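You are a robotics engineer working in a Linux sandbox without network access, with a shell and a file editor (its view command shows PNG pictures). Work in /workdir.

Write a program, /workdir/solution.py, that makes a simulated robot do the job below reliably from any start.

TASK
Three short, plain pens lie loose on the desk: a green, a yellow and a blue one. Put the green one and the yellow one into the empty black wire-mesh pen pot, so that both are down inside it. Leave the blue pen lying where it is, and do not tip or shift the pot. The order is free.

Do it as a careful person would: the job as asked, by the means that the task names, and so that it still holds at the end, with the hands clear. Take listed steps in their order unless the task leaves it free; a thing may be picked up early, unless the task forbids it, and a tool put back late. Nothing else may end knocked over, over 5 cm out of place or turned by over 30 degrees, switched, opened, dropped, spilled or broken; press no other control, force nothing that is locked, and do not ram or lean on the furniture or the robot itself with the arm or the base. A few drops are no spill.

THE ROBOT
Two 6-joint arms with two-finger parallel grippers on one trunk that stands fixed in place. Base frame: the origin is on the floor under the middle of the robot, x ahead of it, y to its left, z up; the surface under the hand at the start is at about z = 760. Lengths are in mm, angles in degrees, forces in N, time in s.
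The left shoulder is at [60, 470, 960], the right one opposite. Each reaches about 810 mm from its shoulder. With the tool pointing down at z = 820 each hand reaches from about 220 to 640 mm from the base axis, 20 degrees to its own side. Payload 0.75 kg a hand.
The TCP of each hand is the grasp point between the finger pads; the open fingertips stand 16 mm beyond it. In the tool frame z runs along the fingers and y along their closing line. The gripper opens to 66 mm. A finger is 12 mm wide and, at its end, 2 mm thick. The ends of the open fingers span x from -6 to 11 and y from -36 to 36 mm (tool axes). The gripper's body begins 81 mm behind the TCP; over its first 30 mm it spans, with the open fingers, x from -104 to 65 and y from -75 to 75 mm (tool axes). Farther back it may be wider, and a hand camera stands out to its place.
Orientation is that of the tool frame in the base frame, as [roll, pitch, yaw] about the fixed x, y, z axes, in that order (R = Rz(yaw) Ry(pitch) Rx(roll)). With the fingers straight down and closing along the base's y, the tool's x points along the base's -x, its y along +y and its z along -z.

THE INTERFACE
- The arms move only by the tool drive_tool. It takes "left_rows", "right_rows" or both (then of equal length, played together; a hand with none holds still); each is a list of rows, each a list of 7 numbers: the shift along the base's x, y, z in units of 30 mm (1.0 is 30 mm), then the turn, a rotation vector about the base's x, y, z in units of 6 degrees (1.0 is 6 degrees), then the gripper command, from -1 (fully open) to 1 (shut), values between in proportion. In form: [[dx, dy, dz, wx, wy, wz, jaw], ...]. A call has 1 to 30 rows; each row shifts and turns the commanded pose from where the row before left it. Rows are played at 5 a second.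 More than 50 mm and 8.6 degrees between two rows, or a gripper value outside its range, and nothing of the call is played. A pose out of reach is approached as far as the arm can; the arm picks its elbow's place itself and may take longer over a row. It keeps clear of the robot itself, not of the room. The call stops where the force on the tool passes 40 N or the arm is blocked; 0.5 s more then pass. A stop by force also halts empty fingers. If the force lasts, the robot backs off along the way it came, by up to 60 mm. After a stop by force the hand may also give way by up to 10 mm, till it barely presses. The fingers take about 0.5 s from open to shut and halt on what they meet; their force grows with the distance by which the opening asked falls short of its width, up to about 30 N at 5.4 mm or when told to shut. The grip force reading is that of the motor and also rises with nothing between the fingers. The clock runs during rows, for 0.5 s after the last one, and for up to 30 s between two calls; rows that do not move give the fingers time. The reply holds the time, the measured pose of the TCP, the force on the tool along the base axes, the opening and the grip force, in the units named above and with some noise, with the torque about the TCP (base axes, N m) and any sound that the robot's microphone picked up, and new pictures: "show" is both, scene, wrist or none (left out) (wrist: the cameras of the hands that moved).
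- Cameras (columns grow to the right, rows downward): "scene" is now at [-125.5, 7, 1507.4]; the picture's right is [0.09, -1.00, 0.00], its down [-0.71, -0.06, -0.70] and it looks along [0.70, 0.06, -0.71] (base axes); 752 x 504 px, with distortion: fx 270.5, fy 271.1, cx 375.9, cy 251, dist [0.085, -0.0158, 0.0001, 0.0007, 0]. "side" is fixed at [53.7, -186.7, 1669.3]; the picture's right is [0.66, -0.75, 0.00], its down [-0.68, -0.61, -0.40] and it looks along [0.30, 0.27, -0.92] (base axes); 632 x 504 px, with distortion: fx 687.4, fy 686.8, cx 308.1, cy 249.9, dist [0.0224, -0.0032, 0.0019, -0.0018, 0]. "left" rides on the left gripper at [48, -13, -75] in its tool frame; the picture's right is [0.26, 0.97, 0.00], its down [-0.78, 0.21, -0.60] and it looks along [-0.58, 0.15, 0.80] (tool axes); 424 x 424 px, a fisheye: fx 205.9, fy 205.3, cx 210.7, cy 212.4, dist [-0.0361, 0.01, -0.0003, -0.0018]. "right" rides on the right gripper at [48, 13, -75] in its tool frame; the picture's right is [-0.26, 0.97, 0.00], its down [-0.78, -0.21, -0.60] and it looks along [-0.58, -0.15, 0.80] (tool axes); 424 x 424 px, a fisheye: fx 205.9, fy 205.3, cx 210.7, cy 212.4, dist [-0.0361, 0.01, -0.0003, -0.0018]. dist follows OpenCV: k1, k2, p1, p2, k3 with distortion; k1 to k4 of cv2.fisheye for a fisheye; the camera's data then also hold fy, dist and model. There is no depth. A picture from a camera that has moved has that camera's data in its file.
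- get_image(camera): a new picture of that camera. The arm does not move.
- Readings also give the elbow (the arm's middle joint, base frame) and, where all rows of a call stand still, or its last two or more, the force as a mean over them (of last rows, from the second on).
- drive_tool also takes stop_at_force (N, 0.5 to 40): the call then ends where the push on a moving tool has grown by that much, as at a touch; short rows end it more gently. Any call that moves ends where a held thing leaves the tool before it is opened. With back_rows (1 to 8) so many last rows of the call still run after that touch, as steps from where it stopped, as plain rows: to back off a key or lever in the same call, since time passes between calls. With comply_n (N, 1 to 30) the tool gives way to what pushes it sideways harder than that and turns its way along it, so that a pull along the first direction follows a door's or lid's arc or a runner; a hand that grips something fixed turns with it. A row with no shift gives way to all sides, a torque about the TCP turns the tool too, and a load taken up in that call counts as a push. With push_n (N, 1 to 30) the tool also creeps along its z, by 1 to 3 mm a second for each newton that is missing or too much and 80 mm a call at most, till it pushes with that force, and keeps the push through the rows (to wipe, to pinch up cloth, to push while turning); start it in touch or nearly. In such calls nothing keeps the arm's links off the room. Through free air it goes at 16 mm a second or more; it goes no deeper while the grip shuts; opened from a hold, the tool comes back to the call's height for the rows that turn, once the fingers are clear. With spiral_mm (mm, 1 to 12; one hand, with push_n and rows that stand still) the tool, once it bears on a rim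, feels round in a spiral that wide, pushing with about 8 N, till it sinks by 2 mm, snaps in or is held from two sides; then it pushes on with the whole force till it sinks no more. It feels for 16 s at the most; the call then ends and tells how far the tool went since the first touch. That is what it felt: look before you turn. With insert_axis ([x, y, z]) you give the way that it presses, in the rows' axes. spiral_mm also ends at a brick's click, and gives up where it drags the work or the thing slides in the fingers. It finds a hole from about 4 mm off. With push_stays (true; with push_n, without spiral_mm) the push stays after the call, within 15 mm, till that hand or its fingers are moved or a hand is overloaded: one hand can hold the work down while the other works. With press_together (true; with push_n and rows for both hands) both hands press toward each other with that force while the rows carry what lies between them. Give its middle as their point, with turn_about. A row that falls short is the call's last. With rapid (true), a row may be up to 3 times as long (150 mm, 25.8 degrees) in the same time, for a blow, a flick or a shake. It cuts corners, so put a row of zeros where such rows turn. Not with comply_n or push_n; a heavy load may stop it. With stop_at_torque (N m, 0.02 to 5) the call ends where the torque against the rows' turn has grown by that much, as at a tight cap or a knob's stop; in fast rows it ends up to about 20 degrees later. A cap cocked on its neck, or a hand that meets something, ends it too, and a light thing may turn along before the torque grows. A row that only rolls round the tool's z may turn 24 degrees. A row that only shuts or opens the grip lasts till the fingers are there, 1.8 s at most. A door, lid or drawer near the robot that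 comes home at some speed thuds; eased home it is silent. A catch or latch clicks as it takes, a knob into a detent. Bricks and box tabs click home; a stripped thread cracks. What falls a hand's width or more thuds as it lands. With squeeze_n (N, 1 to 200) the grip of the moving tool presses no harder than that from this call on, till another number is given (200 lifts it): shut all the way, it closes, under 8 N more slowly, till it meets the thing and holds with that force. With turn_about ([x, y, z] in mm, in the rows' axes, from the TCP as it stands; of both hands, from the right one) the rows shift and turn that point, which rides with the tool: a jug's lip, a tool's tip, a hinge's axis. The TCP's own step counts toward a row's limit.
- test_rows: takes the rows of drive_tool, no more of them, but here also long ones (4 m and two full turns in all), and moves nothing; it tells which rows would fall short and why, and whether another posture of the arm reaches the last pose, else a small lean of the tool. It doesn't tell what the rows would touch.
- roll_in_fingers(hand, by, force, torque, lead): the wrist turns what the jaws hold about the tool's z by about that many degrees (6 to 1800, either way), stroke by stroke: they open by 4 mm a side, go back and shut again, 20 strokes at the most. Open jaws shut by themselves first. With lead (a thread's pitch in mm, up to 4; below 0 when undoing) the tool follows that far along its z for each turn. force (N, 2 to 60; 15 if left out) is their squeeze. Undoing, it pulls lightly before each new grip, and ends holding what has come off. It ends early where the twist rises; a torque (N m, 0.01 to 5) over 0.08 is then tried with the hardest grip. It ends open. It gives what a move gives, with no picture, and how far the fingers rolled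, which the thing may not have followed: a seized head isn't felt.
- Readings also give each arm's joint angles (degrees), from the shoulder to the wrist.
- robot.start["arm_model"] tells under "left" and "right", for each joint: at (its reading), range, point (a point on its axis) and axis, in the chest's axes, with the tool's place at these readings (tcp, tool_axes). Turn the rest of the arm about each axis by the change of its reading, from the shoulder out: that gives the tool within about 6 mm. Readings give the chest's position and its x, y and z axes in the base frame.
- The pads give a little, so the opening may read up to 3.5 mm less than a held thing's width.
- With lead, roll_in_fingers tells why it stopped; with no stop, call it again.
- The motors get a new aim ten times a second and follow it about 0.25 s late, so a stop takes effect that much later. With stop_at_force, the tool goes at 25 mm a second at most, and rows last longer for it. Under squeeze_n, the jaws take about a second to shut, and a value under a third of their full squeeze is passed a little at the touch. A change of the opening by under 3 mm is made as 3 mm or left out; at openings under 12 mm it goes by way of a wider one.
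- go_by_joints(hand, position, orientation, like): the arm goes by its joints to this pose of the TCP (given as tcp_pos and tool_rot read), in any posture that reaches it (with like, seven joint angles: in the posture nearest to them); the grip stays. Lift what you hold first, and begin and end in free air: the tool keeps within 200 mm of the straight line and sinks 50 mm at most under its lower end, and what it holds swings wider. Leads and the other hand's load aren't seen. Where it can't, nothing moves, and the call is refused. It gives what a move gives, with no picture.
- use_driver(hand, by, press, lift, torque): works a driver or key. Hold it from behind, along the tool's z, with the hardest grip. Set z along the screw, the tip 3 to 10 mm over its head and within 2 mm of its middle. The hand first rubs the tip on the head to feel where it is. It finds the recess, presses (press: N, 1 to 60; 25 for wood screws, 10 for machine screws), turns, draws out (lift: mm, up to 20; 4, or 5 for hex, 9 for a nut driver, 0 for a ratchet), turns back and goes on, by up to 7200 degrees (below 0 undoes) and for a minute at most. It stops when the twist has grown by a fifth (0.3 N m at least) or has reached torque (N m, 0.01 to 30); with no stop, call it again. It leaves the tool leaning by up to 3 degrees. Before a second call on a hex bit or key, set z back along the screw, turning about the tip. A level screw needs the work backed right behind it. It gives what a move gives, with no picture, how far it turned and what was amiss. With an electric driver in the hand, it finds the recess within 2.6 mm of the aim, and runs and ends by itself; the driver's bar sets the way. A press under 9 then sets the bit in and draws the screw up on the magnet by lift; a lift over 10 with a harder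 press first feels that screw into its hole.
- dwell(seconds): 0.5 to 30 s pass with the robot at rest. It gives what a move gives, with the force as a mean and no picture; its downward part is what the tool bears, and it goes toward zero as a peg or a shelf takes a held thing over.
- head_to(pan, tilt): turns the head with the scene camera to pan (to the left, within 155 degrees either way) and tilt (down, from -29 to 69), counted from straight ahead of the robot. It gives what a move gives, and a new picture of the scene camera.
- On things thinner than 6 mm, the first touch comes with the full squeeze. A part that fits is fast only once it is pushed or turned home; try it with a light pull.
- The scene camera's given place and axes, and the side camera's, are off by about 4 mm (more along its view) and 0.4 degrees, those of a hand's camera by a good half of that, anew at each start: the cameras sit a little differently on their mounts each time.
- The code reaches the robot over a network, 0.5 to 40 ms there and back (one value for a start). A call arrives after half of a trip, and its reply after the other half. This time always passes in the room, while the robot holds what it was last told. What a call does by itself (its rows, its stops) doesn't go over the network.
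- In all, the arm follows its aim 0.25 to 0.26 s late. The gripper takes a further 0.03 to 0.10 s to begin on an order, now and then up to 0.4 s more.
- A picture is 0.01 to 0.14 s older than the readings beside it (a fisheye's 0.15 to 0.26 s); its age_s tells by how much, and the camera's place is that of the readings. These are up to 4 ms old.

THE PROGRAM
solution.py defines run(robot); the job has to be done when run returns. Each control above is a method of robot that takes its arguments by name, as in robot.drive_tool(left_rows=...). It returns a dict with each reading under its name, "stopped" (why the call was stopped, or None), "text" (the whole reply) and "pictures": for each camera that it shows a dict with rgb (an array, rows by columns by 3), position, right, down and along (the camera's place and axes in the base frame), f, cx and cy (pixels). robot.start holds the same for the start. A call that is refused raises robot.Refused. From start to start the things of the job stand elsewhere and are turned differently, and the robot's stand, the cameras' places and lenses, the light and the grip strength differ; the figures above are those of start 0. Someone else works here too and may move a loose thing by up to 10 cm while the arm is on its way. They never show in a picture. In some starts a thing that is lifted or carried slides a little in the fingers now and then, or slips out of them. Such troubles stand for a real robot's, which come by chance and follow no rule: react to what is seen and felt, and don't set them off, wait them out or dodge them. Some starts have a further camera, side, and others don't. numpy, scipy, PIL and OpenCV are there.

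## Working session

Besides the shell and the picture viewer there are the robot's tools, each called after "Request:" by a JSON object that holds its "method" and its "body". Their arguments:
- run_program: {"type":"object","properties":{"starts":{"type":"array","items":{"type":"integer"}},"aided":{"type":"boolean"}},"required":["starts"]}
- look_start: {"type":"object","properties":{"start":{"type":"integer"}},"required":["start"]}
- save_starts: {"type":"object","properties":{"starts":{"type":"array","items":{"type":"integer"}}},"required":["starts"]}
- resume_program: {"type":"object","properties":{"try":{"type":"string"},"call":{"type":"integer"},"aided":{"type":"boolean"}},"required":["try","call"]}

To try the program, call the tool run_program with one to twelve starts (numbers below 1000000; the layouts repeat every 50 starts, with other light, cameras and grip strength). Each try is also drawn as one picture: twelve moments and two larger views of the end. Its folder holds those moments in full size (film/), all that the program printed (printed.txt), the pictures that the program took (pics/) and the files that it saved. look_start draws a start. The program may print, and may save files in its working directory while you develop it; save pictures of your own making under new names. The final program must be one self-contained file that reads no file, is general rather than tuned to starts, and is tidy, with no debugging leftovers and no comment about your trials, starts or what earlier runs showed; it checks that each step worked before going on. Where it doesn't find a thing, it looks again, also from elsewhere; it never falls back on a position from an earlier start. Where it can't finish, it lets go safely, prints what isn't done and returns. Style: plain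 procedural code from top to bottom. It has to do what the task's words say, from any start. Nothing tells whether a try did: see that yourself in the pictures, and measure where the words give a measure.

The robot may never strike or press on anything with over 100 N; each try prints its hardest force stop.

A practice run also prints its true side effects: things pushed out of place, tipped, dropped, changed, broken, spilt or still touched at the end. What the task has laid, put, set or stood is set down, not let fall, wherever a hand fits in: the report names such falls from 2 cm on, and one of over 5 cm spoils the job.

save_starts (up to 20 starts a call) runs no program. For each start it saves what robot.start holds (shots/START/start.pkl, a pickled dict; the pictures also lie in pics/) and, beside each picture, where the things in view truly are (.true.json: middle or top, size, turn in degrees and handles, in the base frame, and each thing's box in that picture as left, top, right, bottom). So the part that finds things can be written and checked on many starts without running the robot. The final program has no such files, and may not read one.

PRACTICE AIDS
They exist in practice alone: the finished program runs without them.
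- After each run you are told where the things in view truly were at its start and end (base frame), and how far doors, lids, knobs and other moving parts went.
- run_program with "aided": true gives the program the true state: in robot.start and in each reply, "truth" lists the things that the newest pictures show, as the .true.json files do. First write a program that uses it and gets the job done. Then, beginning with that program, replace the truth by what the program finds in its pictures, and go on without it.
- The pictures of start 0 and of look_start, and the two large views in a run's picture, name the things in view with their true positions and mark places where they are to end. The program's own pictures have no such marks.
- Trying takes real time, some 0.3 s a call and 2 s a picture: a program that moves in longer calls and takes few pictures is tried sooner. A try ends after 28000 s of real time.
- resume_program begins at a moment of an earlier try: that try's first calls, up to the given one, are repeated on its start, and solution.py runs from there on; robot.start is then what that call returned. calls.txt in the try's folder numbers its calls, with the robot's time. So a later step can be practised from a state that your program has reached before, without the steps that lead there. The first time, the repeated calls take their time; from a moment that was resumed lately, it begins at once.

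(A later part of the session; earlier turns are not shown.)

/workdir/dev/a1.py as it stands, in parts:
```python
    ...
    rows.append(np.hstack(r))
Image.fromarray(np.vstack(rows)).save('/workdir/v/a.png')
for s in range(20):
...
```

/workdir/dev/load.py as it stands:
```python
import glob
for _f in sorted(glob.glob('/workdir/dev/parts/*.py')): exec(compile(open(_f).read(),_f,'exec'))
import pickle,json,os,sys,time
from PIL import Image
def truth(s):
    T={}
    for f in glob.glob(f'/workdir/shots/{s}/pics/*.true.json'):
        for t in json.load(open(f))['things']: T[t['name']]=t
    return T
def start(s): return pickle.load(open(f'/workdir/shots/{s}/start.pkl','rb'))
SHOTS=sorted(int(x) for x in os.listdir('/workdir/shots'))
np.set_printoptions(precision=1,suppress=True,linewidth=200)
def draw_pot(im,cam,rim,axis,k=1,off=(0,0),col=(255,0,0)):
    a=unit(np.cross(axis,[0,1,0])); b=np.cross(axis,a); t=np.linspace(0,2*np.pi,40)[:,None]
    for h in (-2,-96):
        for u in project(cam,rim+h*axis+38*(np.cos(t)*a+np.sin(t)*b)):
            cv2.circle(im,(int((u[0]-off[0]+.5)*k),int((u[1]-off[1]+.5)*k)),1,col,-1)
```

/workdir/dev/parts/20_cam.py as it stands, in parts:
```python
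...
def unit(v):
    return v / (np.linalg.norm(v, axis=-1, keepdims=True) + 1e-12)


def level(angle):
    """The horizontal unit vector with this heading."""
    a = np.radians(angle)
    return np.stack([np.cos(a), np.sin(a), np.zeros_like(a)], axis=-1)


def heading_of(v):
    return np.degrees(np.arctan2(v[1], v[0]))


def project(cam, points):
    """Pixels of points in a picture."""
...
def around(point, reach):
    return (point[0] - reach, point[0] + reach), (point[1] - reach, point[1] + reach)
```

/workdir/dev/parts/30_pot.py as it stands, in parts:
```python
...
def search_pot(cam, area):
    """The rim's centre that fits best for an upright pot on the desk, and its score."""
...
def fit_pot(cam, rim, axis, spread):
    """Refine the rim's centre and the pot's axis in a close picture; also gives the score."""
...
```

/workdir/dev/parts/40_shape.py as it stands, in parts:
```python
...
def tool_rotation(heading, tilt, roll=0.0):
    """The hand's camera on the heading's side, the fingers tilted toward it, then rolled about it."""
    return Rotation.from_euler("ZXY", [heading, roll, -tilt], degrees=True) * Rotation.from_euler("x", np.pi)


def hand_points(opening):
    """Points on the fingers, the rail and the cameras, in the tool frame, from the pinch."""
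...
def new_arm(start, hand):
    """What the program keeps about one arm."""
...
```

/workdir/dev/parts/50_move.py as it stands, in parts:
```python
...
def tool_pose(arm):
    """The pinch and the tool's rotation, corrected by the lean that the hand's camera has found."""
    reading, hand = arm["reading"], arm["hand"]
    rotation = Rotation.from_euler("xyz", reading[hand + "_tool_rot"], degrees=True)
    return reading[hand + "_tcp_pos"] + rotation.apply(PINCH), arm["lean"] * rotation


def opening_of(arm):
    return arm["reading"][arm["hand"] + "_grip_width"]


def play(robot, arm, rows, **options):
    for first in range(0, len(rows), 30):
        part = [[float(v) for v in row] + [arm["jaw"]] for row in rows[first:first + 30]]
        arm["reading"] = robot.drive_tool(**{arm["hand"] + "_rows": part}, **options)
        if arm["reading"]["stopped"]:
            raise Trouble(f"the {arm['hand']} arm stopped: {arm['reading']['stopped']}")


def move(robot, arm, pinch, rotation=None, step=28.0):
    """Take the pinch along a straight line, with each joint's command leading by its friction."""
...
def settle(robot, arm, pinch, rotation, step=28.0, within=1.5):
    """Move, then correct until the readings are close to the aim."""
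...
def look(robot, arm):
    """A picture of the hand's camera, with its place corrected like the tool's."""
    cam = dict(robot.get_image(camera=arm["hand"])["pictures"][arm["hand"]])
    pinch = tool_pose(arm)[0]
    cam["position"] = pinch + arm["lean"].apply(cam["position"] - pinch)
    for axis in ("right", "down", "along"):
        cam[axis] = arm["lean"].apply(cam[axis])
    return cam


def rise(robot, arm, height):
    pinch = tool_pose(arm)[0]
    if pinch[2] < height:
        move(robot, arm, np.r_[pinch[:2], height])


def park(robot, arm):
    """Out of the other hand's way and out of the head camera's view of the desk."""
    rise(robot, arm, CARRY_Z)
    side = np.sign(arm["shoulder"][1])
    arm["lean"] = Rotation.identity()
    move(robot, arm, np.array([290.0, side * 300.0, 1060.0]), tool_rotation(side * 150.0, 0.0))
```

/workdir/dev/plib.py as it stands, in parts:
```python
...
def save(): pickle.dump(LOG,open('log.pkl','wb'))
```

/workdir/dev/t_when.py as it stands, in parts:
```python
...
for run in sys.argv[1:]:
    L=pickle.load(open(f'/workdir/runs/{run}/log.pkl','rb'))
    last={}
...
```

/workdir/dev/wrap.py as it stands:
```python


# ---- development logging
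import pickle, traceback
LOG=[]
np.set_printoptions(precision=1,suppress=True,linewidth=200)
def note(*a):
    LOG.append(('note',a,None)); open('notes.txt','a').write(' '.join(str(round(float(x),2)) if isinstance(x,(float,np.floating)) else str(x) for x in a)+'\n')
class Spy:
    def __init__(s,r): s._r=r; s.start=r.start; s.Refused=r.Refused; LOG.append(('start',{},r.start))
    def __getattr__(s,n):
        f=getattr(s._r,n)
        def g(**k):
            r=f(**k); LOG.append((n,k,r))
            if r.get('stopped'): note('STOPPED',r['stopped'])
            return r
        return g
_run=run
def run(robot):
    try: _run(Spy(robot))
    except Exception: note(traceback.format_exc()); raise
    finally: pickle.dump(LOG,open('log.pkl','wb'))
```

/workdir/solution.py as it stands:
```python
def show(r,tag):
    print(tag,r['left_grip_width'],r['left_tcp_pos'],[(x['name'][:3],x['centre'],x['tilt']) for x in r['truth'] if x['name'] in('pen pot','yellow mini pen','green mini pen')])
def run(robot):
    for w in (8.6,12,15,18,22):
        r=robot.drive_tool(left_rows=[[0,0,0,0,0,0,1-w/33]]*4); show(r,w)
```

Request:
{"method": "resume_program", "body": {"try": "008_start0", "call": 88, "aided": true}}

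```text
start 0: the program ran to its end; ended at 116 s after 5 calls; force stops 0; side effects: pen pot is still touched; picture: runs/009_start0/film.png
truly, at the start (base frame, mm): green mini pen middle [400.0, -120.0, 763.0], turned -70.0 degrees; pen pot middle [356.0, 36.0, 809.0], turned -93.0 degrees; yellow mini pen middle [400.0, 120.0, 763.0], turned -110.0 degrees; blue mini pen middle [400.0, 220.0, 763.0], turned -110.0 degrees; floral pocket mirror middle [541.0, -145.0, 765.0], turned -130.0 degrees; cream note card middle [540.0, 190.0, 761.0], turned -90.0 degrees; paste brush middle [323.0, 400.0, 765.0], turned -90.0 degrees; lemon print bag clip lever middle [577.0, -268.0, 781.0], turned to -0.0 degrees (shut 0.0, open 20.0); lemon print bag clip middle [580.0, -267.0, 775.0], turned -69.0 degrees; order pad middle [585.0, 40.0, 764.0], turned -86.0 degrees; paper flower middle [590.0, 285.0, 760.0], turned -80.0 degrees; ink pad lid middle [534.0, 380.0, 775.0], turned to -0.0 degrees (shut 0.0, open 178.0); yellow flower magnet middle [636.0, -226.0, 783.0], turned -90.0 degrees; ink pad middle [534.0, 380.0, 767.0], turned -90.0 degrees; green note card middle [640.0, 190.0, 761.0], turned -90.0 degrees; long marker cap middle [571.0, -368.0, 775.0], turned 83.0 degrees
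truly, at the end (base frame, mm): green mini pen middle [354.0, 30.0, 786.0], turned 123.0 degrees; pen pot middle [349.0, 37.0, 809.0], turned -91.0 degrees; yellow mini pen middle [345.0, 34.0, 786.0], turned 175.0 degrees; blue mini pen middle [400.0, 220.0, 763.0], turned -110.0 degrees; order pad middle [585.0, 40.0, 764.0], turned -86.0 degrees; cream note card middle [540.0, 190.0, 761.0], turned -90.0 degrees; floral pocket mirror middle [541.0, -145.0, 765.0], turned -130.0 degrees; green note card middle [640.0, 190.0, 761.0], turned -90.0 degrees; grey floral bag clip lever middle [570.0, -232.0, 781.0], turned to -0.0 degrees (shut 0.0, open 20.0); paper flower middle [590.0, 285.0, 760.0], turned -80.0 degrees; paste brush middle [323.0, 400.0, 765.0], turned -90.0 degrees; lemon print bag clip lever middle [577.0, -268.0, 781.0], turned to -0.0 degrees (shut 0.0, open 20.0); lemon print bag clip middle [580.0, -267.0, 775.0], turned -69.0 degrees; yellow flower magnet middle [636.0, -226.0, 783.0], turned -90.0 degrees; ink pad lid middle [534.0, 380.0, 775.0], turned to -0.0 degrees (shut 0.0, open 178.0); mint sticky note pad middle [654.0, -217.0, 774.0], turned -85.0 degrees
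truly, parts that move: lemon print bag clip lever turns from 0 (shut) to 20 (open) degrees: -0 at the start, -0 to -0 on the way, -0 at the end; ink pad lid turns from 0 (shut) to 178 (open) degrees: -0 at the start, -0 to -0 on the way, -0 at the end; correction tape supply reel turns from 0 (shut) to 360 (open) degrees: -0 at the start, -0 to -0 on the way, -0 at the end; top left drawer cabinet drawer slides from 0 (shut) to 315 (open) mm: 0 at the start, 0 to 0 on the way, 0 at the end; second left drawer cabinet drawer slides from 0 (shut) to 315 (open) mm: 0 at the start, 0 to 0 on the way, 0 at the end; grey floral bag clip lever turns from 0 (shut) to 20 (open) degrees: -0 at the start, -0 to -0 on the way, -0 at the end
8.6 8.5 [349.7, 30.8, 845.9] [('gre', [356.0, 30.0, 785.0], 60), ('pen', [351.0, 36.0, 809.0], 0), ('yel', [346.0, 33.0, 786.0], 59)]
12 12.5 [348.9, 30.6, 845.6] [('gre', [356.0, 30.0, 785.0], 60), ('pen', [351.0, 36.0, 809.0], 0), ('yel', [346.0, 33.0, 786.0], 59)]
15 15.3 [348.8, 30.5, 845.4] [('gre', [356.0, 30.0, 786.0], 60), ('pen', [350.0, 36.0, 809.0], 0), ('yel', [346.0, 33.0, 786.0], 59)]
18 18.1 [349.2, 30.5, 845.4] [('gre', [355.0, 30.0, 786.0], 60), ('pen', [350.0, 36.0, 809.0], 1), ('yel', [346.0, 33.0, 786.0], 59)]
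22 20.8 [349.1, 30.2, 845.6] [('gre', [354.0, 30.0, 786.0], 60), ('pen', [349.0, 37.0, 809.0], 0), ('yel', [345.0, 34.0, 786.0], 59)]
```

```bash
cd /workdir && mkdir -p dev/probe && cat > dev/probe/rim.py <<'EOF'

def pot_truth(arm):
    for x in arm['reading']['truth']:
        if x['name']=='pen pot': return np.array(x['centre']+[x['tilt']])
def run(robot):
    arms = [new_arm(robot.start, hand) for hand in ("left", "right")]
    park(robot, arms[0]); arm=arms[1]
    rim=np.r_[pot_truth({'reading':robot.start})[:2],RIM_Z]
    heading=heading_of(arm['shoulder']-rim)
    arm['jaw']=1-13/33
    for tilt in (20.,32.,8.):
        rot=tool_rotation(heading,-tilt)
        for height in (80.,60.,45.,30.):
            settle(robot, arm, rim+height*UP-12*level(heading), rot, within=2.5)
            cam=look(robot,arm)
            if height==80: rim = search_pot(cam, around(rim, 40))[0]
            rim, axis, score = fit_pot(cam, rim, UP, 5.0 if height == 80 else 1.5)
            fix = Rotation.align_vectors([UP], [axis])[0]
            pinch = tool_pose(arm)[0]
            rim = pinch + fix.apply(rim - pinch)
            arm['lean'] = fix * arm['lean']
            note('pot', tilt, height, rim, np.degrees(axis[:2]), score, pot_truth(arm))
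        p0=pot_truth(arm); base=rim-np.r_[p0[:2],RIM_Z]
        for depth in (6.,13.,20.):
            mid=-(depth+3)*np.tan(np.radians(tilt))-4
            for a in (0,60,120,180,240,300):
                p=pot_truth(arm); c=base+np.r_[p[:2],RIM_Z]
                home=c+mid*level(heading)-depth*UP
                settle(robot,arm,home,rot,step=8)
                p=pot_truth(arm); c=base+np.r_[p[:2],RIM_Z]
                for d in np.arange(3,34,2.):
                    move(robot,arm,home+d*level(heading+a),rot,step=8)
                    q=pot_truth(arm)
                    if np.linalg.norm(q[:2]-p[:2])>1.5 or q[3]>0: break
                rel=tool_pose(arm)[0]-(base+np.r_[q[:2],RIM_Z])
                note('hit',tilt,depth,a,d,round(rel@level(heading),1),round(rel@level(heading+90),1),round(rel[2],1),q-p)
        settle(robot,arm,home,rot,step=8)
        look(robot,arm)
        rim=base+np.r_[pot_truth(arm)[:2],RIM_Z]
        rise(robot,arm,RIM_Z+60)
EOF
cat dev/parts/[1-6]*.py dev/probe/rim.py dev/wrap.py > solution.py
```

```text
(no output)
```

Request:
{"method": "run_program", "body": {"starts": [0], "aided": true}}

```text
start 0: the program ran to its end; ended at 891 s after 780 calls; force stops 0; side effects: none; picture: runs/010_start0/film.png
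truly, at the start (base frame, mm): green mini pen middle [400.0, -120.0, 763.0], turned -70.0 degrees; pen pot middle [356.0, 36.0, 809.0], turned -93.0 degrees; yellow mini pen middle [400.0, 120.0, 763.0], turned -110.0 degrees; blue mini pen middle [400.0, 220.0, 763.0], turned -110.0 degrees; floral pocket mirror middle [541.0, -145.0, 765.0], turned -130.0 degrees; cream note card middle [540.0, 190.0, 761.0], turned -90.0 degrees; paste brush middle [323.0, 400.0, 765.0], turned -90.0 degrees; lemon print bag clip lever middle [577.0, -268.0, 781.0], turned to -0.0 degrees (shut 0.0, open 20.0); lemon print bag clip middle [580.0, -267.0, 775.0], turned -69.0 degrees; order pad middle [585.0, 40.0, 764.0], turned -86.0 degrees; paper flower middle [590.0, 285.0, 760.0], turned -80.0 degrees; ink pad lid middle [534.0, 380.0, 775.0], turned to -0.0 degrees (shut 0.0, open 178.0); yellow flower magnet middle [636.0, -226.0, 783.0], turned -90.0 degrees; ink pad middle [534.0, 380.0, 767.0], turned -90.0 degrees; green note card middle [640.0, 190.0, 761.0], turned -90.0 degrees; long marker cap middle [571.0, -368.0, 775.0], turned 83.0 degrees
truly, at the end (base frame, mm): green mini pen middle [400.0, -120.0, 763.0], turned -70.0 degrees; pen pot middle [334.0, 31.0, 809.0], turned -105.0 degrees; yellow mini pen middle [400.0, 120.0, 763.0], turned -110.0 degrees; blue mini pen middle [400.0, 220.0, 763.0], turned -110.0 degrees; order pad middle [585.0, 40.0, 764.0], turned -86.0 degrees; cream note card middle [540.0, 190.0, 761.0], turned -90.0 degrees; floral pocket mirror middle [541.0, -145.0, 765.0], turned -130.0 degrees; paste brush middle [323.0, 400.0, 765.0], turned -90.0 degrees; green note card middle [640.0, 190.0, 761.0], turned -90.0 degrees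; paper flower middle [590.0, 285.0, 760.0], turned -80.0 degrees; ink pad lid middle [534.0, 380.0, 775.0], turned to -0.0 degrees (shut 0.0, open 178.0); ink pad middle [534.0, 380.0, 767.0], turned -90.0 degrees; lemon print bag clip lever middle [577.0, -268.0, 781.0], turned to -0.0 degrees (shut 0.0, open 20.0); lemon print bag clip middle [580.0, -267.0, 775.0], turned -69.0 degrees; yellow flower magnet middle [636.0, -226.0, 783.0], turned -90.0 degrees; mint sticky note pad middle [654.0, -217.0, 774.0], turned -85.0 degrees
truly, parts that move: lemon print bag clip lever turns from 0 (shut) to 20 (open) degrees: -0 at the start, -0 to -0 on the way, -0 at the end; ink pad lid turns from 0 (shut) to 178 (open) degrees: -0 at the start, -0 to -0 on the way, -0 at the end; top left drawer cabinet drawer slides from 0 (shut) to 315 (open) mm: 0 at the start, 0 to 0 on the way, 0 at the end
```

```bash
cd /workdir && cat $(ls -d runs/* | tail -1)/notes.txt
```

```text
pot 20.0 80.0 [349.1  36.3 864.4] [-5.8 -2.9] 0.87 [356.  36. 809.   0.]
pot 20.0 60.0 [347.4  40.3 864.4] [-0.1  0.4] 0.93 [356.  36. 809.   0.]
pot 20.0 45.0 [348.   41.8 864.1] [0.  0.1] 0.92 [356.  36. 809.   0.]
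pot 20.0 30.0 [348.2  41.  862.2] [-0.1 -0.8] 0.9 [356.  36. 809.   0.]
hit 20.0 6.0 0 27.0 14.5 1.2 -5.2 [-2. -5.  0.  0.]
hit 20.0 6.0 60 25.0 2.5 18.9 -4.9 [ 1. -2.  0.  1.]
hit 20.0 6.0 120 27.0 -20.1 22.5 -6.3 [3. 0. 0. 0.]
hit 20.0 6.0 180 31.0 -36.1 2.0 -6.2 [0. 2. 0. 0.]
hit 20.0 6.0 240 31.0 -21.1 -23.4 -5.9 [-2.  3.  0.  1.]
hit 20.0 6.0 300 25.0 4.3 -20.0 -5.0 [-3.  0.  1.  2.]
hit 20.0 13.0 0 23.0 10.8 -0.1 -12.2 [ 0. -2.  0.  1.]
hit 20.0 13.0 60 17.0 -2.4 14.4 -12.6 [ 1. -2.  0.  0.]
hit 20.0 13.0 120 27.0 -21.4 20.2 -12.8 [4. 0. 0. 0.]
hit 20.0 13.0 180 29.0 -36.3 -0.9 -13.1 [1. 3. 0. 0.]
hit 20.0 13.0 240 27.0 -21.4 -19.3 -13.5 [-3.  4.  0.  0.]
hit 20.0 13.0 300 19.0 -2.3 -14.7 -12.4 [-3.  0.  0.  0.]
hit 20.0 20.0 0 19.0 3.9 -0.1 -18.9 [-1. -2.  1.  2.]
hit 20.0 20.0 60 15.0 -5.7 9.8 -19.9 [ 1. -2.  0.  0.]
hit 20.0 20.0 120 21.0 -22.6 15.5 -19.8 [2. 0. 0. 0.]
hit 20.0 20.0 180 27.0 -36.6 0.4 -20.1 [2. 3. 0. 0.]
hit 20.0 20.0 240 23.0 -23.4 -17.9 -19.4 [-2.  2.  1.  2.]
hit 20.0 20.0 300 15.0 -7.4 -10.5 -18.8 [-2.  0.  0.  0.]
pot 32.0 80.0 [339.2  35.5 864.5] [ 0.2 -0.6] 0.92 [352.  34. 809.   0.]
pot 32.0 60.0 [339.9  38.7 863.5] [0.3 0.6] 0.95 [352.  34. 809.   0.]
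pot 32.0 45.0 [340.2  39.8 863.4] [-0.1  0.1] 0.95 [352.  34. 809.   0.]
pot 32.0 30.0 [339.8  40.8 862.7] [-0.2 -0.5] 0.92 [352.  34. 809.   0.]
hit 32.0 6.0 0 23.0 11.1 -0.4 -4.9 [-1. -2.  0.  0.]
hit 32.0 6.0 60 19.0 0.3 15.7 -5.4 [ 1. -1.  1.  1.]
hit 32.0 6.0 120 27.0 -21.8 21.2 -5.5 [3. 0. 0. 0.]
hit 32.0 6.0 180 29.0 -36.6 -0.5 -6.7 [1. 2. 0. 0.]
hit 32.0 6.0 240 29.0 -23.1 -21.9 -5.5 [-2.  2.  0.  0.]
hit 32.0 6.0 300 21.0 -0.4 -16.1 -4.3 [-2.  0.  0.  0.]
hit 32.0 13.0 0 19.0 0.8 0.3 -12.1 [-1. -3.  0.  0.]
hit 32.0 13.0 60 15.0 -7.4 10.9 -12.1 [ 1. -2.  0.  0.]
hit 32.0 13.0 120 25.0 -24.7 18.1 -12.4 [4. 0. 0. 0.]
hit 32.0 13.0 180 25.0 -36.5 -0.7 -13.0 [0. 2. 0. 0.]
hit 32.0 13.0 240 23.0 -26.4 -16.6 -12.1 [-3.  1.  0.  0.]
hit 32.0 13.0 300 15.0 -9.4 -10.3 -12.5 [-2.  0.  0.  0.]
hit 32.0 20.0 0 5.0 -15.0 0.2 -23.9 [-2. -2.  0.  0.]
hit 32.0 20.0 60 9.0 -15.0 5.0 -19.0 [ 1. -2.  0.  0.]
hit 32.0 20.0 120 19.0 -28.7 14.0 -19.7 [ 2. -2.  0.  0.]
hit 32.0 20.0 180 17.0 -37.5 -0.6 -20.0 [1. 3. 0. 0.]
hit 32.0 20.0 240 17.0 -30.0 -11.4 -19.5 [-2.  1.  0.  0.]
hit 32.0 20.0 300 11.0 -16.8 -6.1 -19.5 [-2. -1.  0.  0.]
pot 8.0 80.0 [333.4  26.9 865.6] [-0.7  1.6] 0.86 [342.  23. 809.   0.]
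pot 8.0 60.0 [335.6  28.3 864.2] [0.5 0.1] 0.9 [342.  23. 809.   0.]
pot 8.0 45.0 [336.1  28.3 863.6] [-0.2 -0.1] 0.81 [342.  23. 809.   0.]
pot 8.0 30.0 [336.7  30.  861.9] [ 0.  -0.3] 0.85 [342.  23. 809.   0.]
hit 8.0 6.0 0 29.0 22.0 0.4 -4.8 [-2. -1.  0.  0.]
hit 8.0 6.0 60 27.0 6.0 21.0 -5.8 [ 1. -3.  0.  0.]
hit 8.0 6.0 120 29.0 -18.2 22.7 -6.3 [2. 0. 0. 0.]
hit 8.0 6.0 180 33.0 -34.9 1.0 -6.1 [1. 4. 0. 0.]
hit 8.0 6.0 240 27.0 -18.9 -22.0 -6.0 [-1.  1.  1.  2.]
hit 8.0 6.0 300 25.0 7.6 -17.4 -6.1 [-3.  0.  0.  0.]
hit 8.0 13.0 0 27.0 17.6 0.9 -11.8 [-2. -2.  0.  0.]
hit 8.0 13.0 60 23.0 3.3 17.5 -12.5 [ 1. -2.  0.  0.]
hit 8.0 13.0 120 27.0 -18.4 20.9 -12.4 [3. 0. 1. 1.]
hit 8.0 13.0 180 29.0 -30.8 -2.0 -12.7 [1. 4. 0. 0.]
hit 8.0 13.0 240 23.0 -16.6 -18.8 -12.1 [-1.  2.  0.  0.]
hit 8.0 13.0 300 21.0 3.0 -14.5 -13.3 [-3.  0.  0.  0.]
hit 8.0 20.0 0 23.0 12.6 1.1 -19.7 [-4. -2.  0.  0.]
hit 8.0 20.0 60 19.0 2.5 14.2 -20.5 [ 1. -2.  1.  1.]
hit 8.0 20.0 120 21.0 -18.2 16.9 -19.8 [1. 0. 0. 1.]
hit 8.0 20.0 180 25.0 -29.5 -0.4 -19.8 [1. 2. 0. 0.]
hit 8.0 20.0 240 21.0 -16.9 -15.7 -19.9 [-1.  2.  1.  2.]
hit 8.0 20.0 300 17.0 1.8 -11.3 -19.6 [-1. -1.  0.  1.]
```

```bash
cd /workdir && cat > dev/t_rim.py <<'EOF'
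exec(open('/workdir/dev/load.py').read())
L=pickle.load(open('/workdir/runs/010_start0/log.pkl','rb'))
H=[k for n,k,r in L if n=='note' and k[0]=='hit']
body=hand_points(13.)
for h in H:
    _,tilt,depth,a,d,u,v,w,dq=h
    P=tool_rotation(0,-tilt).apply(body)+[u,v,w]
    g=np.hypot(np.linalg.norm(P[:,:2],axis=1)-38,P[:,2]+2)-2
    i=g.argmin()
    print(tilt,depth,a,(u,v,w),'gap %.1f'%g.min(),body[i],dq[3])
EOF
python3 dev/t_rim.py
```

```text
20.0 6.0 0 (np.float64(14.5), np.float64(1.2), np.float64(-5.2)) gap 3.0 [ 12.8 -15.  -12. ] 0.0
20.0 6.0 60 (np.float64(2.5), np.float64(18.9), np.float64(-4.9)) gap -0.0 [ 12.  -13.7  -9. ] 1.0
20.0 6.0 120 (np.float64(-20.1), np.float64(22.5), np.float64(-6.3)) gap -1.7 [  3.1 -12.3  -6. ] 0.0
20.0 6.0 180 (np.float64(-36.1), np.float64(2.0), np.float64(-6.2)) gap -1.2 [-3.9  0.  -3. ] 0.0
20.0 6.0 240 (np.float64(-21.1), np.float64(-23.4), np.float64(-5.9)) gap -1.4 [12.  13.7 -9. ] 1.0
20.0 6.0 300 (np.float64(4.3), np.float64(-20.0), np.float64(-5.0)) gap -0.6 [12.  13.7 -9. ] 2.0
20.0 13.0 0 (np.float64(10.8), np.float64(-0.1), np.float64(-12.2)) gap 1.2 [ 14.4  17.7 -18. ] 1.0
20.0 13.0 60 (np.float64(-2.4), np.float64(14.4), np.float64(-12.6)) gap 0.1 [ 14.4 -17.7 -18. ] 0.0
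20.0 13.0 120 (np.float64(-21.4), np.float64(20.2), np.float64(-12.8)) gap -1.5 [  3. -15. -12.] 0.0
20.0 13.0 180 (np.float64(-36.3), np.float64(-0.9), np.float64(-13.1)) gap -1.0 [-5.9  0.  -9. ] 0.0
20.0 13.0 240 (np.float64(-21.4), np.float64(-19.3), np.float64(-13.5)) gap -0.9 [ 14.4  17.7 -18. ] 0.0
20.0 13.0 300 (np.float64(-2.3), np.float64(-14.7), np.float64(-12.4)) gap -0.0 [ 14.4  17.7 -18. ] 0.0
20.0 20.0 0 (np.float64(3.9), np.float64(-0.1), np.float64(-18.9)) gap 1.2 [ 16.9  21.7 -27. ] 2.0
20.0 20.0 60 (np.float64(-5.7), np.float64(9.8), np.float64(-19.9)) gap -0.0 [ 16.9 -21.7 -27. ] 0.0
20.0 20.0 120 (np.float64(-22.6), np.float64(15.5), np.float64(-19.8)) gap -0.5 [  2.7 -19.1 -21. ] 0.0
20.0 20.0 180 (np.float64(-36.6), np.float64(0.4), np.float64(-20.1)) gap -0.4 [ -7.9   0.  -15. ] 0.0
20.0 20.0 240 (np.float64(-23.4), np.float64(-17.9), np.float64(-19.4)) gap -1.5 [ 16.1  20.4 -24. ] 2.0
20.0 20.0 300 (np.float64(-7.4), np.float64(-10.5), np.float64(-18.8)) gap 1.1 [ 16.9  21.7 -27. ] 0.0
32.0 6.0 0 (np.float64(11.1), np.float64(-0.4), np.float64(-4.9)) gap 2.1 [ 13.6  16.4 -15. ] 0.0
32.0 6.0 60 (np.float64(0.3), np.float64(15.7), np.float64(-5.4)) gap 0.1 [ 13.6 -16.4 -15. ] 1.0
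32.0 6.0 120 (np.float64(-21.8), np.float64(21.2), np.float64(-5.5)) gap -1.1 [  3.1 -12.3  -6. ] 0.0
32.0 6.0 180 (np.float64(-36.6), np.float64(-0.5), np.float64(-6.7)) gap -1.7 [-3.9  0.  -3. ] 0.0
32.0 6.0 240 (np.float64(-23.1), np.float64(-21.9), np.float64(-5.5)) gap -1.7 [ 3.1 12.3 -6. ] 0.0
32.0 6.0 300 (np.float64(-0.4), np.float64(-16.1), np.float64(-4.3)) gap 0.9 [ 12.8  15.  -12. ] 0.0
32.0 13.0 0 (np.float64(0.8), np.float64(0.3), np.float64(-12.1)) gap 2.0 [ 16.9 -21.7 -27. ] 0.0
32.0 13.0 60 (np.float64(-7.4), np.float64(10.9), np.float64(-12.1)) gap 0.2 [ 16.1 -20.4 -24. ] 0.0
32.0 13.0 120 (np.float64(-24.7), np.float64(18.1), np.float64(-12.4)) gap -1.0 [  2.9 -16.4 -15. ] 0.0
32.0 13.0 180 (np.float64(-36.5), np.float64(-0.7), np.float64(-13.0)) gap -1.0 [ -5.9 -13.7  -9. ] 0.0
32.0 13.0 240 (np.float64(-26.4), np.float64(-16.6), np.float64(-12.1)) gap -0.3 [  2.9  16.4 -15. ] 0.0
32.0 13.0 300 (np.float64(-9.4), np.float64(-10.3), np.float64(-12.5)) gap 1.2 [ 16.1  20.4 -24. ] 0.0
32.0 20.0 0 (np.float64(-15.0), np.float64(0.2), np.float64(-23.9)) gap 0.5 [ 20.2 -27.1 -39. ] 0.0
32.0 20.0 60 (np.float64(-15.0), np.float64(5.0), np.float64(-19.0)) gap 1.4 [ 19.3 -25.8 -36. ] 0.0
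32.0 20.0 120 (np.float64(-28.7), np.float64(14.0), np.float64(-19.7)) gap -1.2 [ 18.5 -24.4 -33. ] 0.0
32.0 20.0 180 (np.float64(-37.5), np.float64(-0.6), np.float64(-20.0)) gap -0.1 [ -7.9 -16.4 -15. ] 0.0
32.0 20.0 240 (np.float64(-30.0), np.float64(-11.4), np.float64(-19.5)) gap 0.0 [ -7.9  16.4 -15. ] 0.0
32.0 20.0 300 (np.float64(-16.8), np.float64(-6.1), np.float64(-19.5)) gap 1.0 [ 19.3  25.8 -36. ] 0.0
8.0 6.0 0 (np.float64(22.0), np.float64(0.4), np.float64(-4.8)) gap 0.4 [ 11.2 -12.3  -6. ] 0.0
8.0 6.0 60 (np.float64(6.0), np.float64(21.0), np.float64(-5.8)) gap -1.4 [ 11.2 -12.3  -6. ] 0.0
8.0 6.0 120 (np.float64(-18.2), np.float64(22.7), np.float64(-6.3)) gap -0.8 [  3.1 -12.3  -6. ] 0.0
8.0 6.0 180 (np.float64(-34.9), np.float64(1.0), np.float64(-6.1)) gap -1.3 [-3.9  0.  -3. ] 0.0
8.0 6.0 240 (np.float64(-18.9), np.float64(-22.0), np.float64(-6.0)) gap -0.4 [ 3.1 12.3 -6. ] 2.0
8.0 6.0 300 (np.float64(7.6), np.float64(-17.4), np.float64(-6.1)) gap 0.5 [11.2 12.3 -6. ] 0.0
8.0 13.0 0 (np.float64(17.6), np.float64(0.9), np.float64(-11.8)) gap 0.3 [ 12.8 -15.  -12. ] 0.0
8.0 13.0 60 (np.float64(3.3), np.float64(17.5), np.float64(-12.5)) gap -0.9 [ 12.8 -15.  -12. ] 0.0
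8.0 13.0 120 (np.float64(-18.4), np.float64(20.9), np.float64(-12.4)) gap -0.8 [  3. -15. -12.] 1.0
8.0 13.0 180 (np.float64(-30.8), np.float64(-2.0), np.float64(-12.7)) gap -0.8 [-5.9 13.7 -9. ] 0.0
8.0 13.0 240 (np.float64(-16.6), np.float64(-18.8), np.float64(-12.1)) gap -1.2 [-5.9 13.7 -9. ] 0.0
8.0 13.0 300 (np.float64(3.0), np.float64(-14.5), np.float64(-13.3)) gap 0.6 [ 13.6  16.4 -15. ] 0.0
8.0 20.0 0 (np.float64(12.6), np.float64(1.1), np.float64(-19.7)) gap -0.3 [ 15.2 -19.1 -21. ] 0.0
8.0 20.0 60 (np.float64(2.5), np.float64(14.2), np.float64(-20.5)) gap -0.9 [ 15.2 -19.1 -21. ] 1.0
8.0 20.0 120 (np.float64(-18.2), np.float64(16.9), np.float64(-19.8)) gap -0.9 [  2.8 -17.7 -18. ] 1.0
8.0 20.0 180 (np.float64(-29.5), np.float64(-0.4), np.float64(-19.8)) gap -0.0 [ -7.9 -16.4 -15. ] 0.0
8.0 20.0 240 (np.float64(-16.9), np.float64(-15.7), np.float64(-19.9)) gap 0.3 [ -7.9  16.4 -15. ] 2.0
8.0 20.0 300 (np.float64(1.8), np.float64(-11.3), np.float64(-19.6)) gap 0.1 [ 15.2  19.1 -21. ] 1.0
```

```bash
cd /workdir && cat > dev/t_ov.py <<'EOF'
exec(open('/workdir/dev/load.py').read())
tiles=[]
for run in sys.argv[1:]:
    L=pickle.load(open(f'/workdir/runs/{run}/log.pkl','rb'))
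    lean={'left':Rotation.identity(),'right':Rotation.identity()}
    for i,(n,k,r) in enumerate(L):
        if n=='drive_tool': rd=r
        if n=='get_image': hand=k['camera']; raw=r['pictures'][hand]
        if n=='note' and k[0]=='scene': lean={'left':Rotation.identity(),'right':Rotation.identity()}
        if n=='note' and k[0]=='pot':
            _,h,rim,ax,sc=k
            axis=unit(np.r_[np.radians(ax),np.sqrt(1-np.sum(np.radians(ax)**2))])
            lean[hand]=Rotation.align_vectors([UP],[axis])[0]*lean[hand]
            arm={'hand':hand,'reading':rd,'lean':lean[hand]}
            cam=dict(raw); pinch=tool_pose(arm)[0]
            cam["position"] = pinch + arm["lean"].apply(cam["position"] - pinch)
            for a in ("right", "down", "along"): cam[a] = arm["lean"].apply(cam[a])
            im=(255*(cam['rgb'][:200,112:312]/255.)**.6).astype(np.uint8); im=cv2.resize(im,None,fx=2.5,fy=2.5,interpolation=cv2.INTER_CUBIC)
            draw_pot(im,cam,rim,UP,2.5,(112,0)); cv2.putText(im,f'{run} {h} {sc:.2f}',(3,12),0,.5,(255,255,0),1); tiles.append(im)
while len(tiles)%3: tiles.append(tiles[0]*0)
Image.fromarray(np.vstack([np.hstack(tiles[i:i+3]) for i in range(0,len(tiles),3)])).save('/workdir/v/a.png')
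EOF
python3 dev/t_ov.py 008_start0 008_start2
```

```text
(no output)
```

View /workdir/v/a.png

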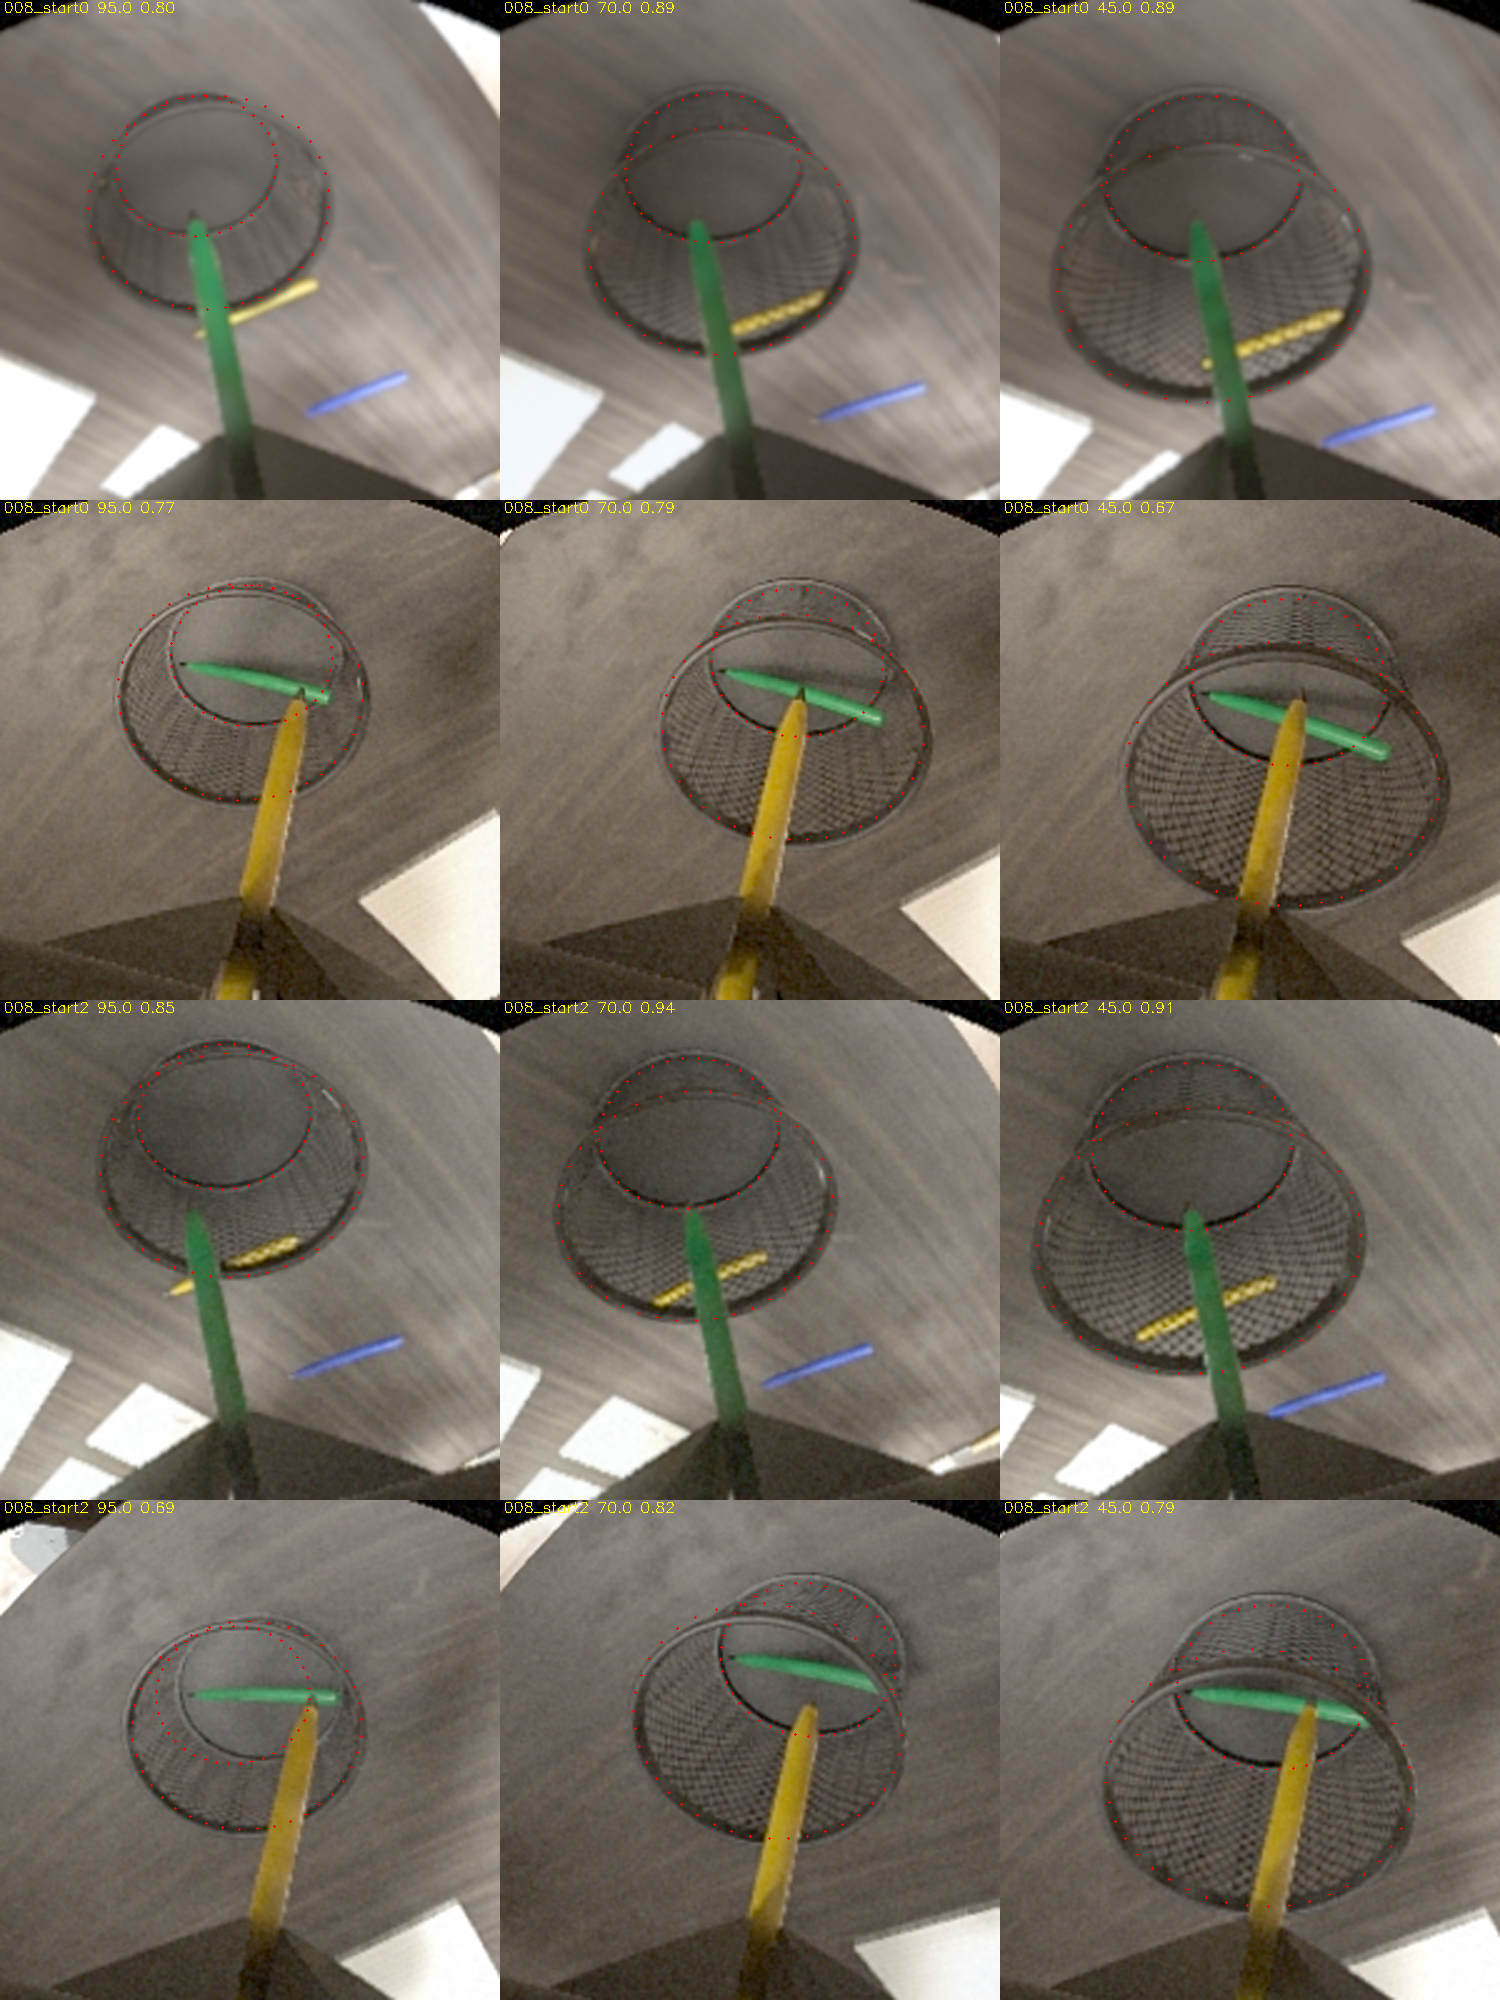

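```bash
cd /workdir && cat > dev/t_tip.py <<'EOF'
exec(open('/workdir/dev/load.py').read())
tiles=[]
for run in ['008_start0','008_start2','008_start4','008_start7']:
    L=pickle.load(open(f'/workdir/runs/{run}/log.pkl','rb'))
    for i,(n,k,r) in enumerate(L):
        if n=='drive_tool': rd=r
        if n=='get_image': hand=k['camera']; raw=r['pictures'][hand]; rd0=rd
        if n=='note' and ((k[0]=='pick' and k[1]==35.) or (k[0]=='pot' and k[1]==70.)):
            arm={'hand':hand,'reading':rd0,'lean':Rotation.identity()}
            pinch,rot=tool_pose(arm); w=opening_of(arm)
            x0,y0=132,110
            im=(255*(raw['rgb'][y0:y0+125,x0:x0+160]/255.)**.45).astype(np.uint8); im=cv2.resize(im,None,fx=3,fy=3,interpolation=cv2.INTER_CUBIC)
            back=np.arange(0,31,3.); mid=np.interp(back,[0,65],[3.4,1.5]); wide=np.interp(back,[0,50],[5.3,20.4]); th=np.interp(back,[0,50],[1.8,24.2])
            for s in(-1,1):
                for t in(0,1):
                    P=np.c_[mid+wide,s*(w/2+t*th),16-back]-PINCH
                    for u in project(raw,pinch+rot.apply(P)): cv2.circle(im,(int((u[0]-x0+.5)*3),int((u[1]-y0+.5)*3)),1,(255,0,0),-1)
            if k[0]=='pot':
                a=np.radians(52); P=np.arange(-9,72,4.)[:,None]*[np.sin(a),0,np.cos(a)]
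                for u in project(raw,pinch+rot.apply(P)): cv2.circle(im,(int((u[0]-x0+.5)*3),int((u[1]-y0+.5)*3)),1,(0,0,255),-1)
            cv2.putText(im,f'{run} {hand} {w}',(3,12),0,.5,(255,255,0),1); tiles.append(im)
while len(tiles)%4: tiles.append(tiles[0]*0)
Image.fromarray(np.vstack([np.hstack(tiles[i:i+4]) for i in range(0,len(tiles),4)])).save('/workdir/v/a.png')
EOF
python3 dev/t_tip.py
```

```text
(no output)
```

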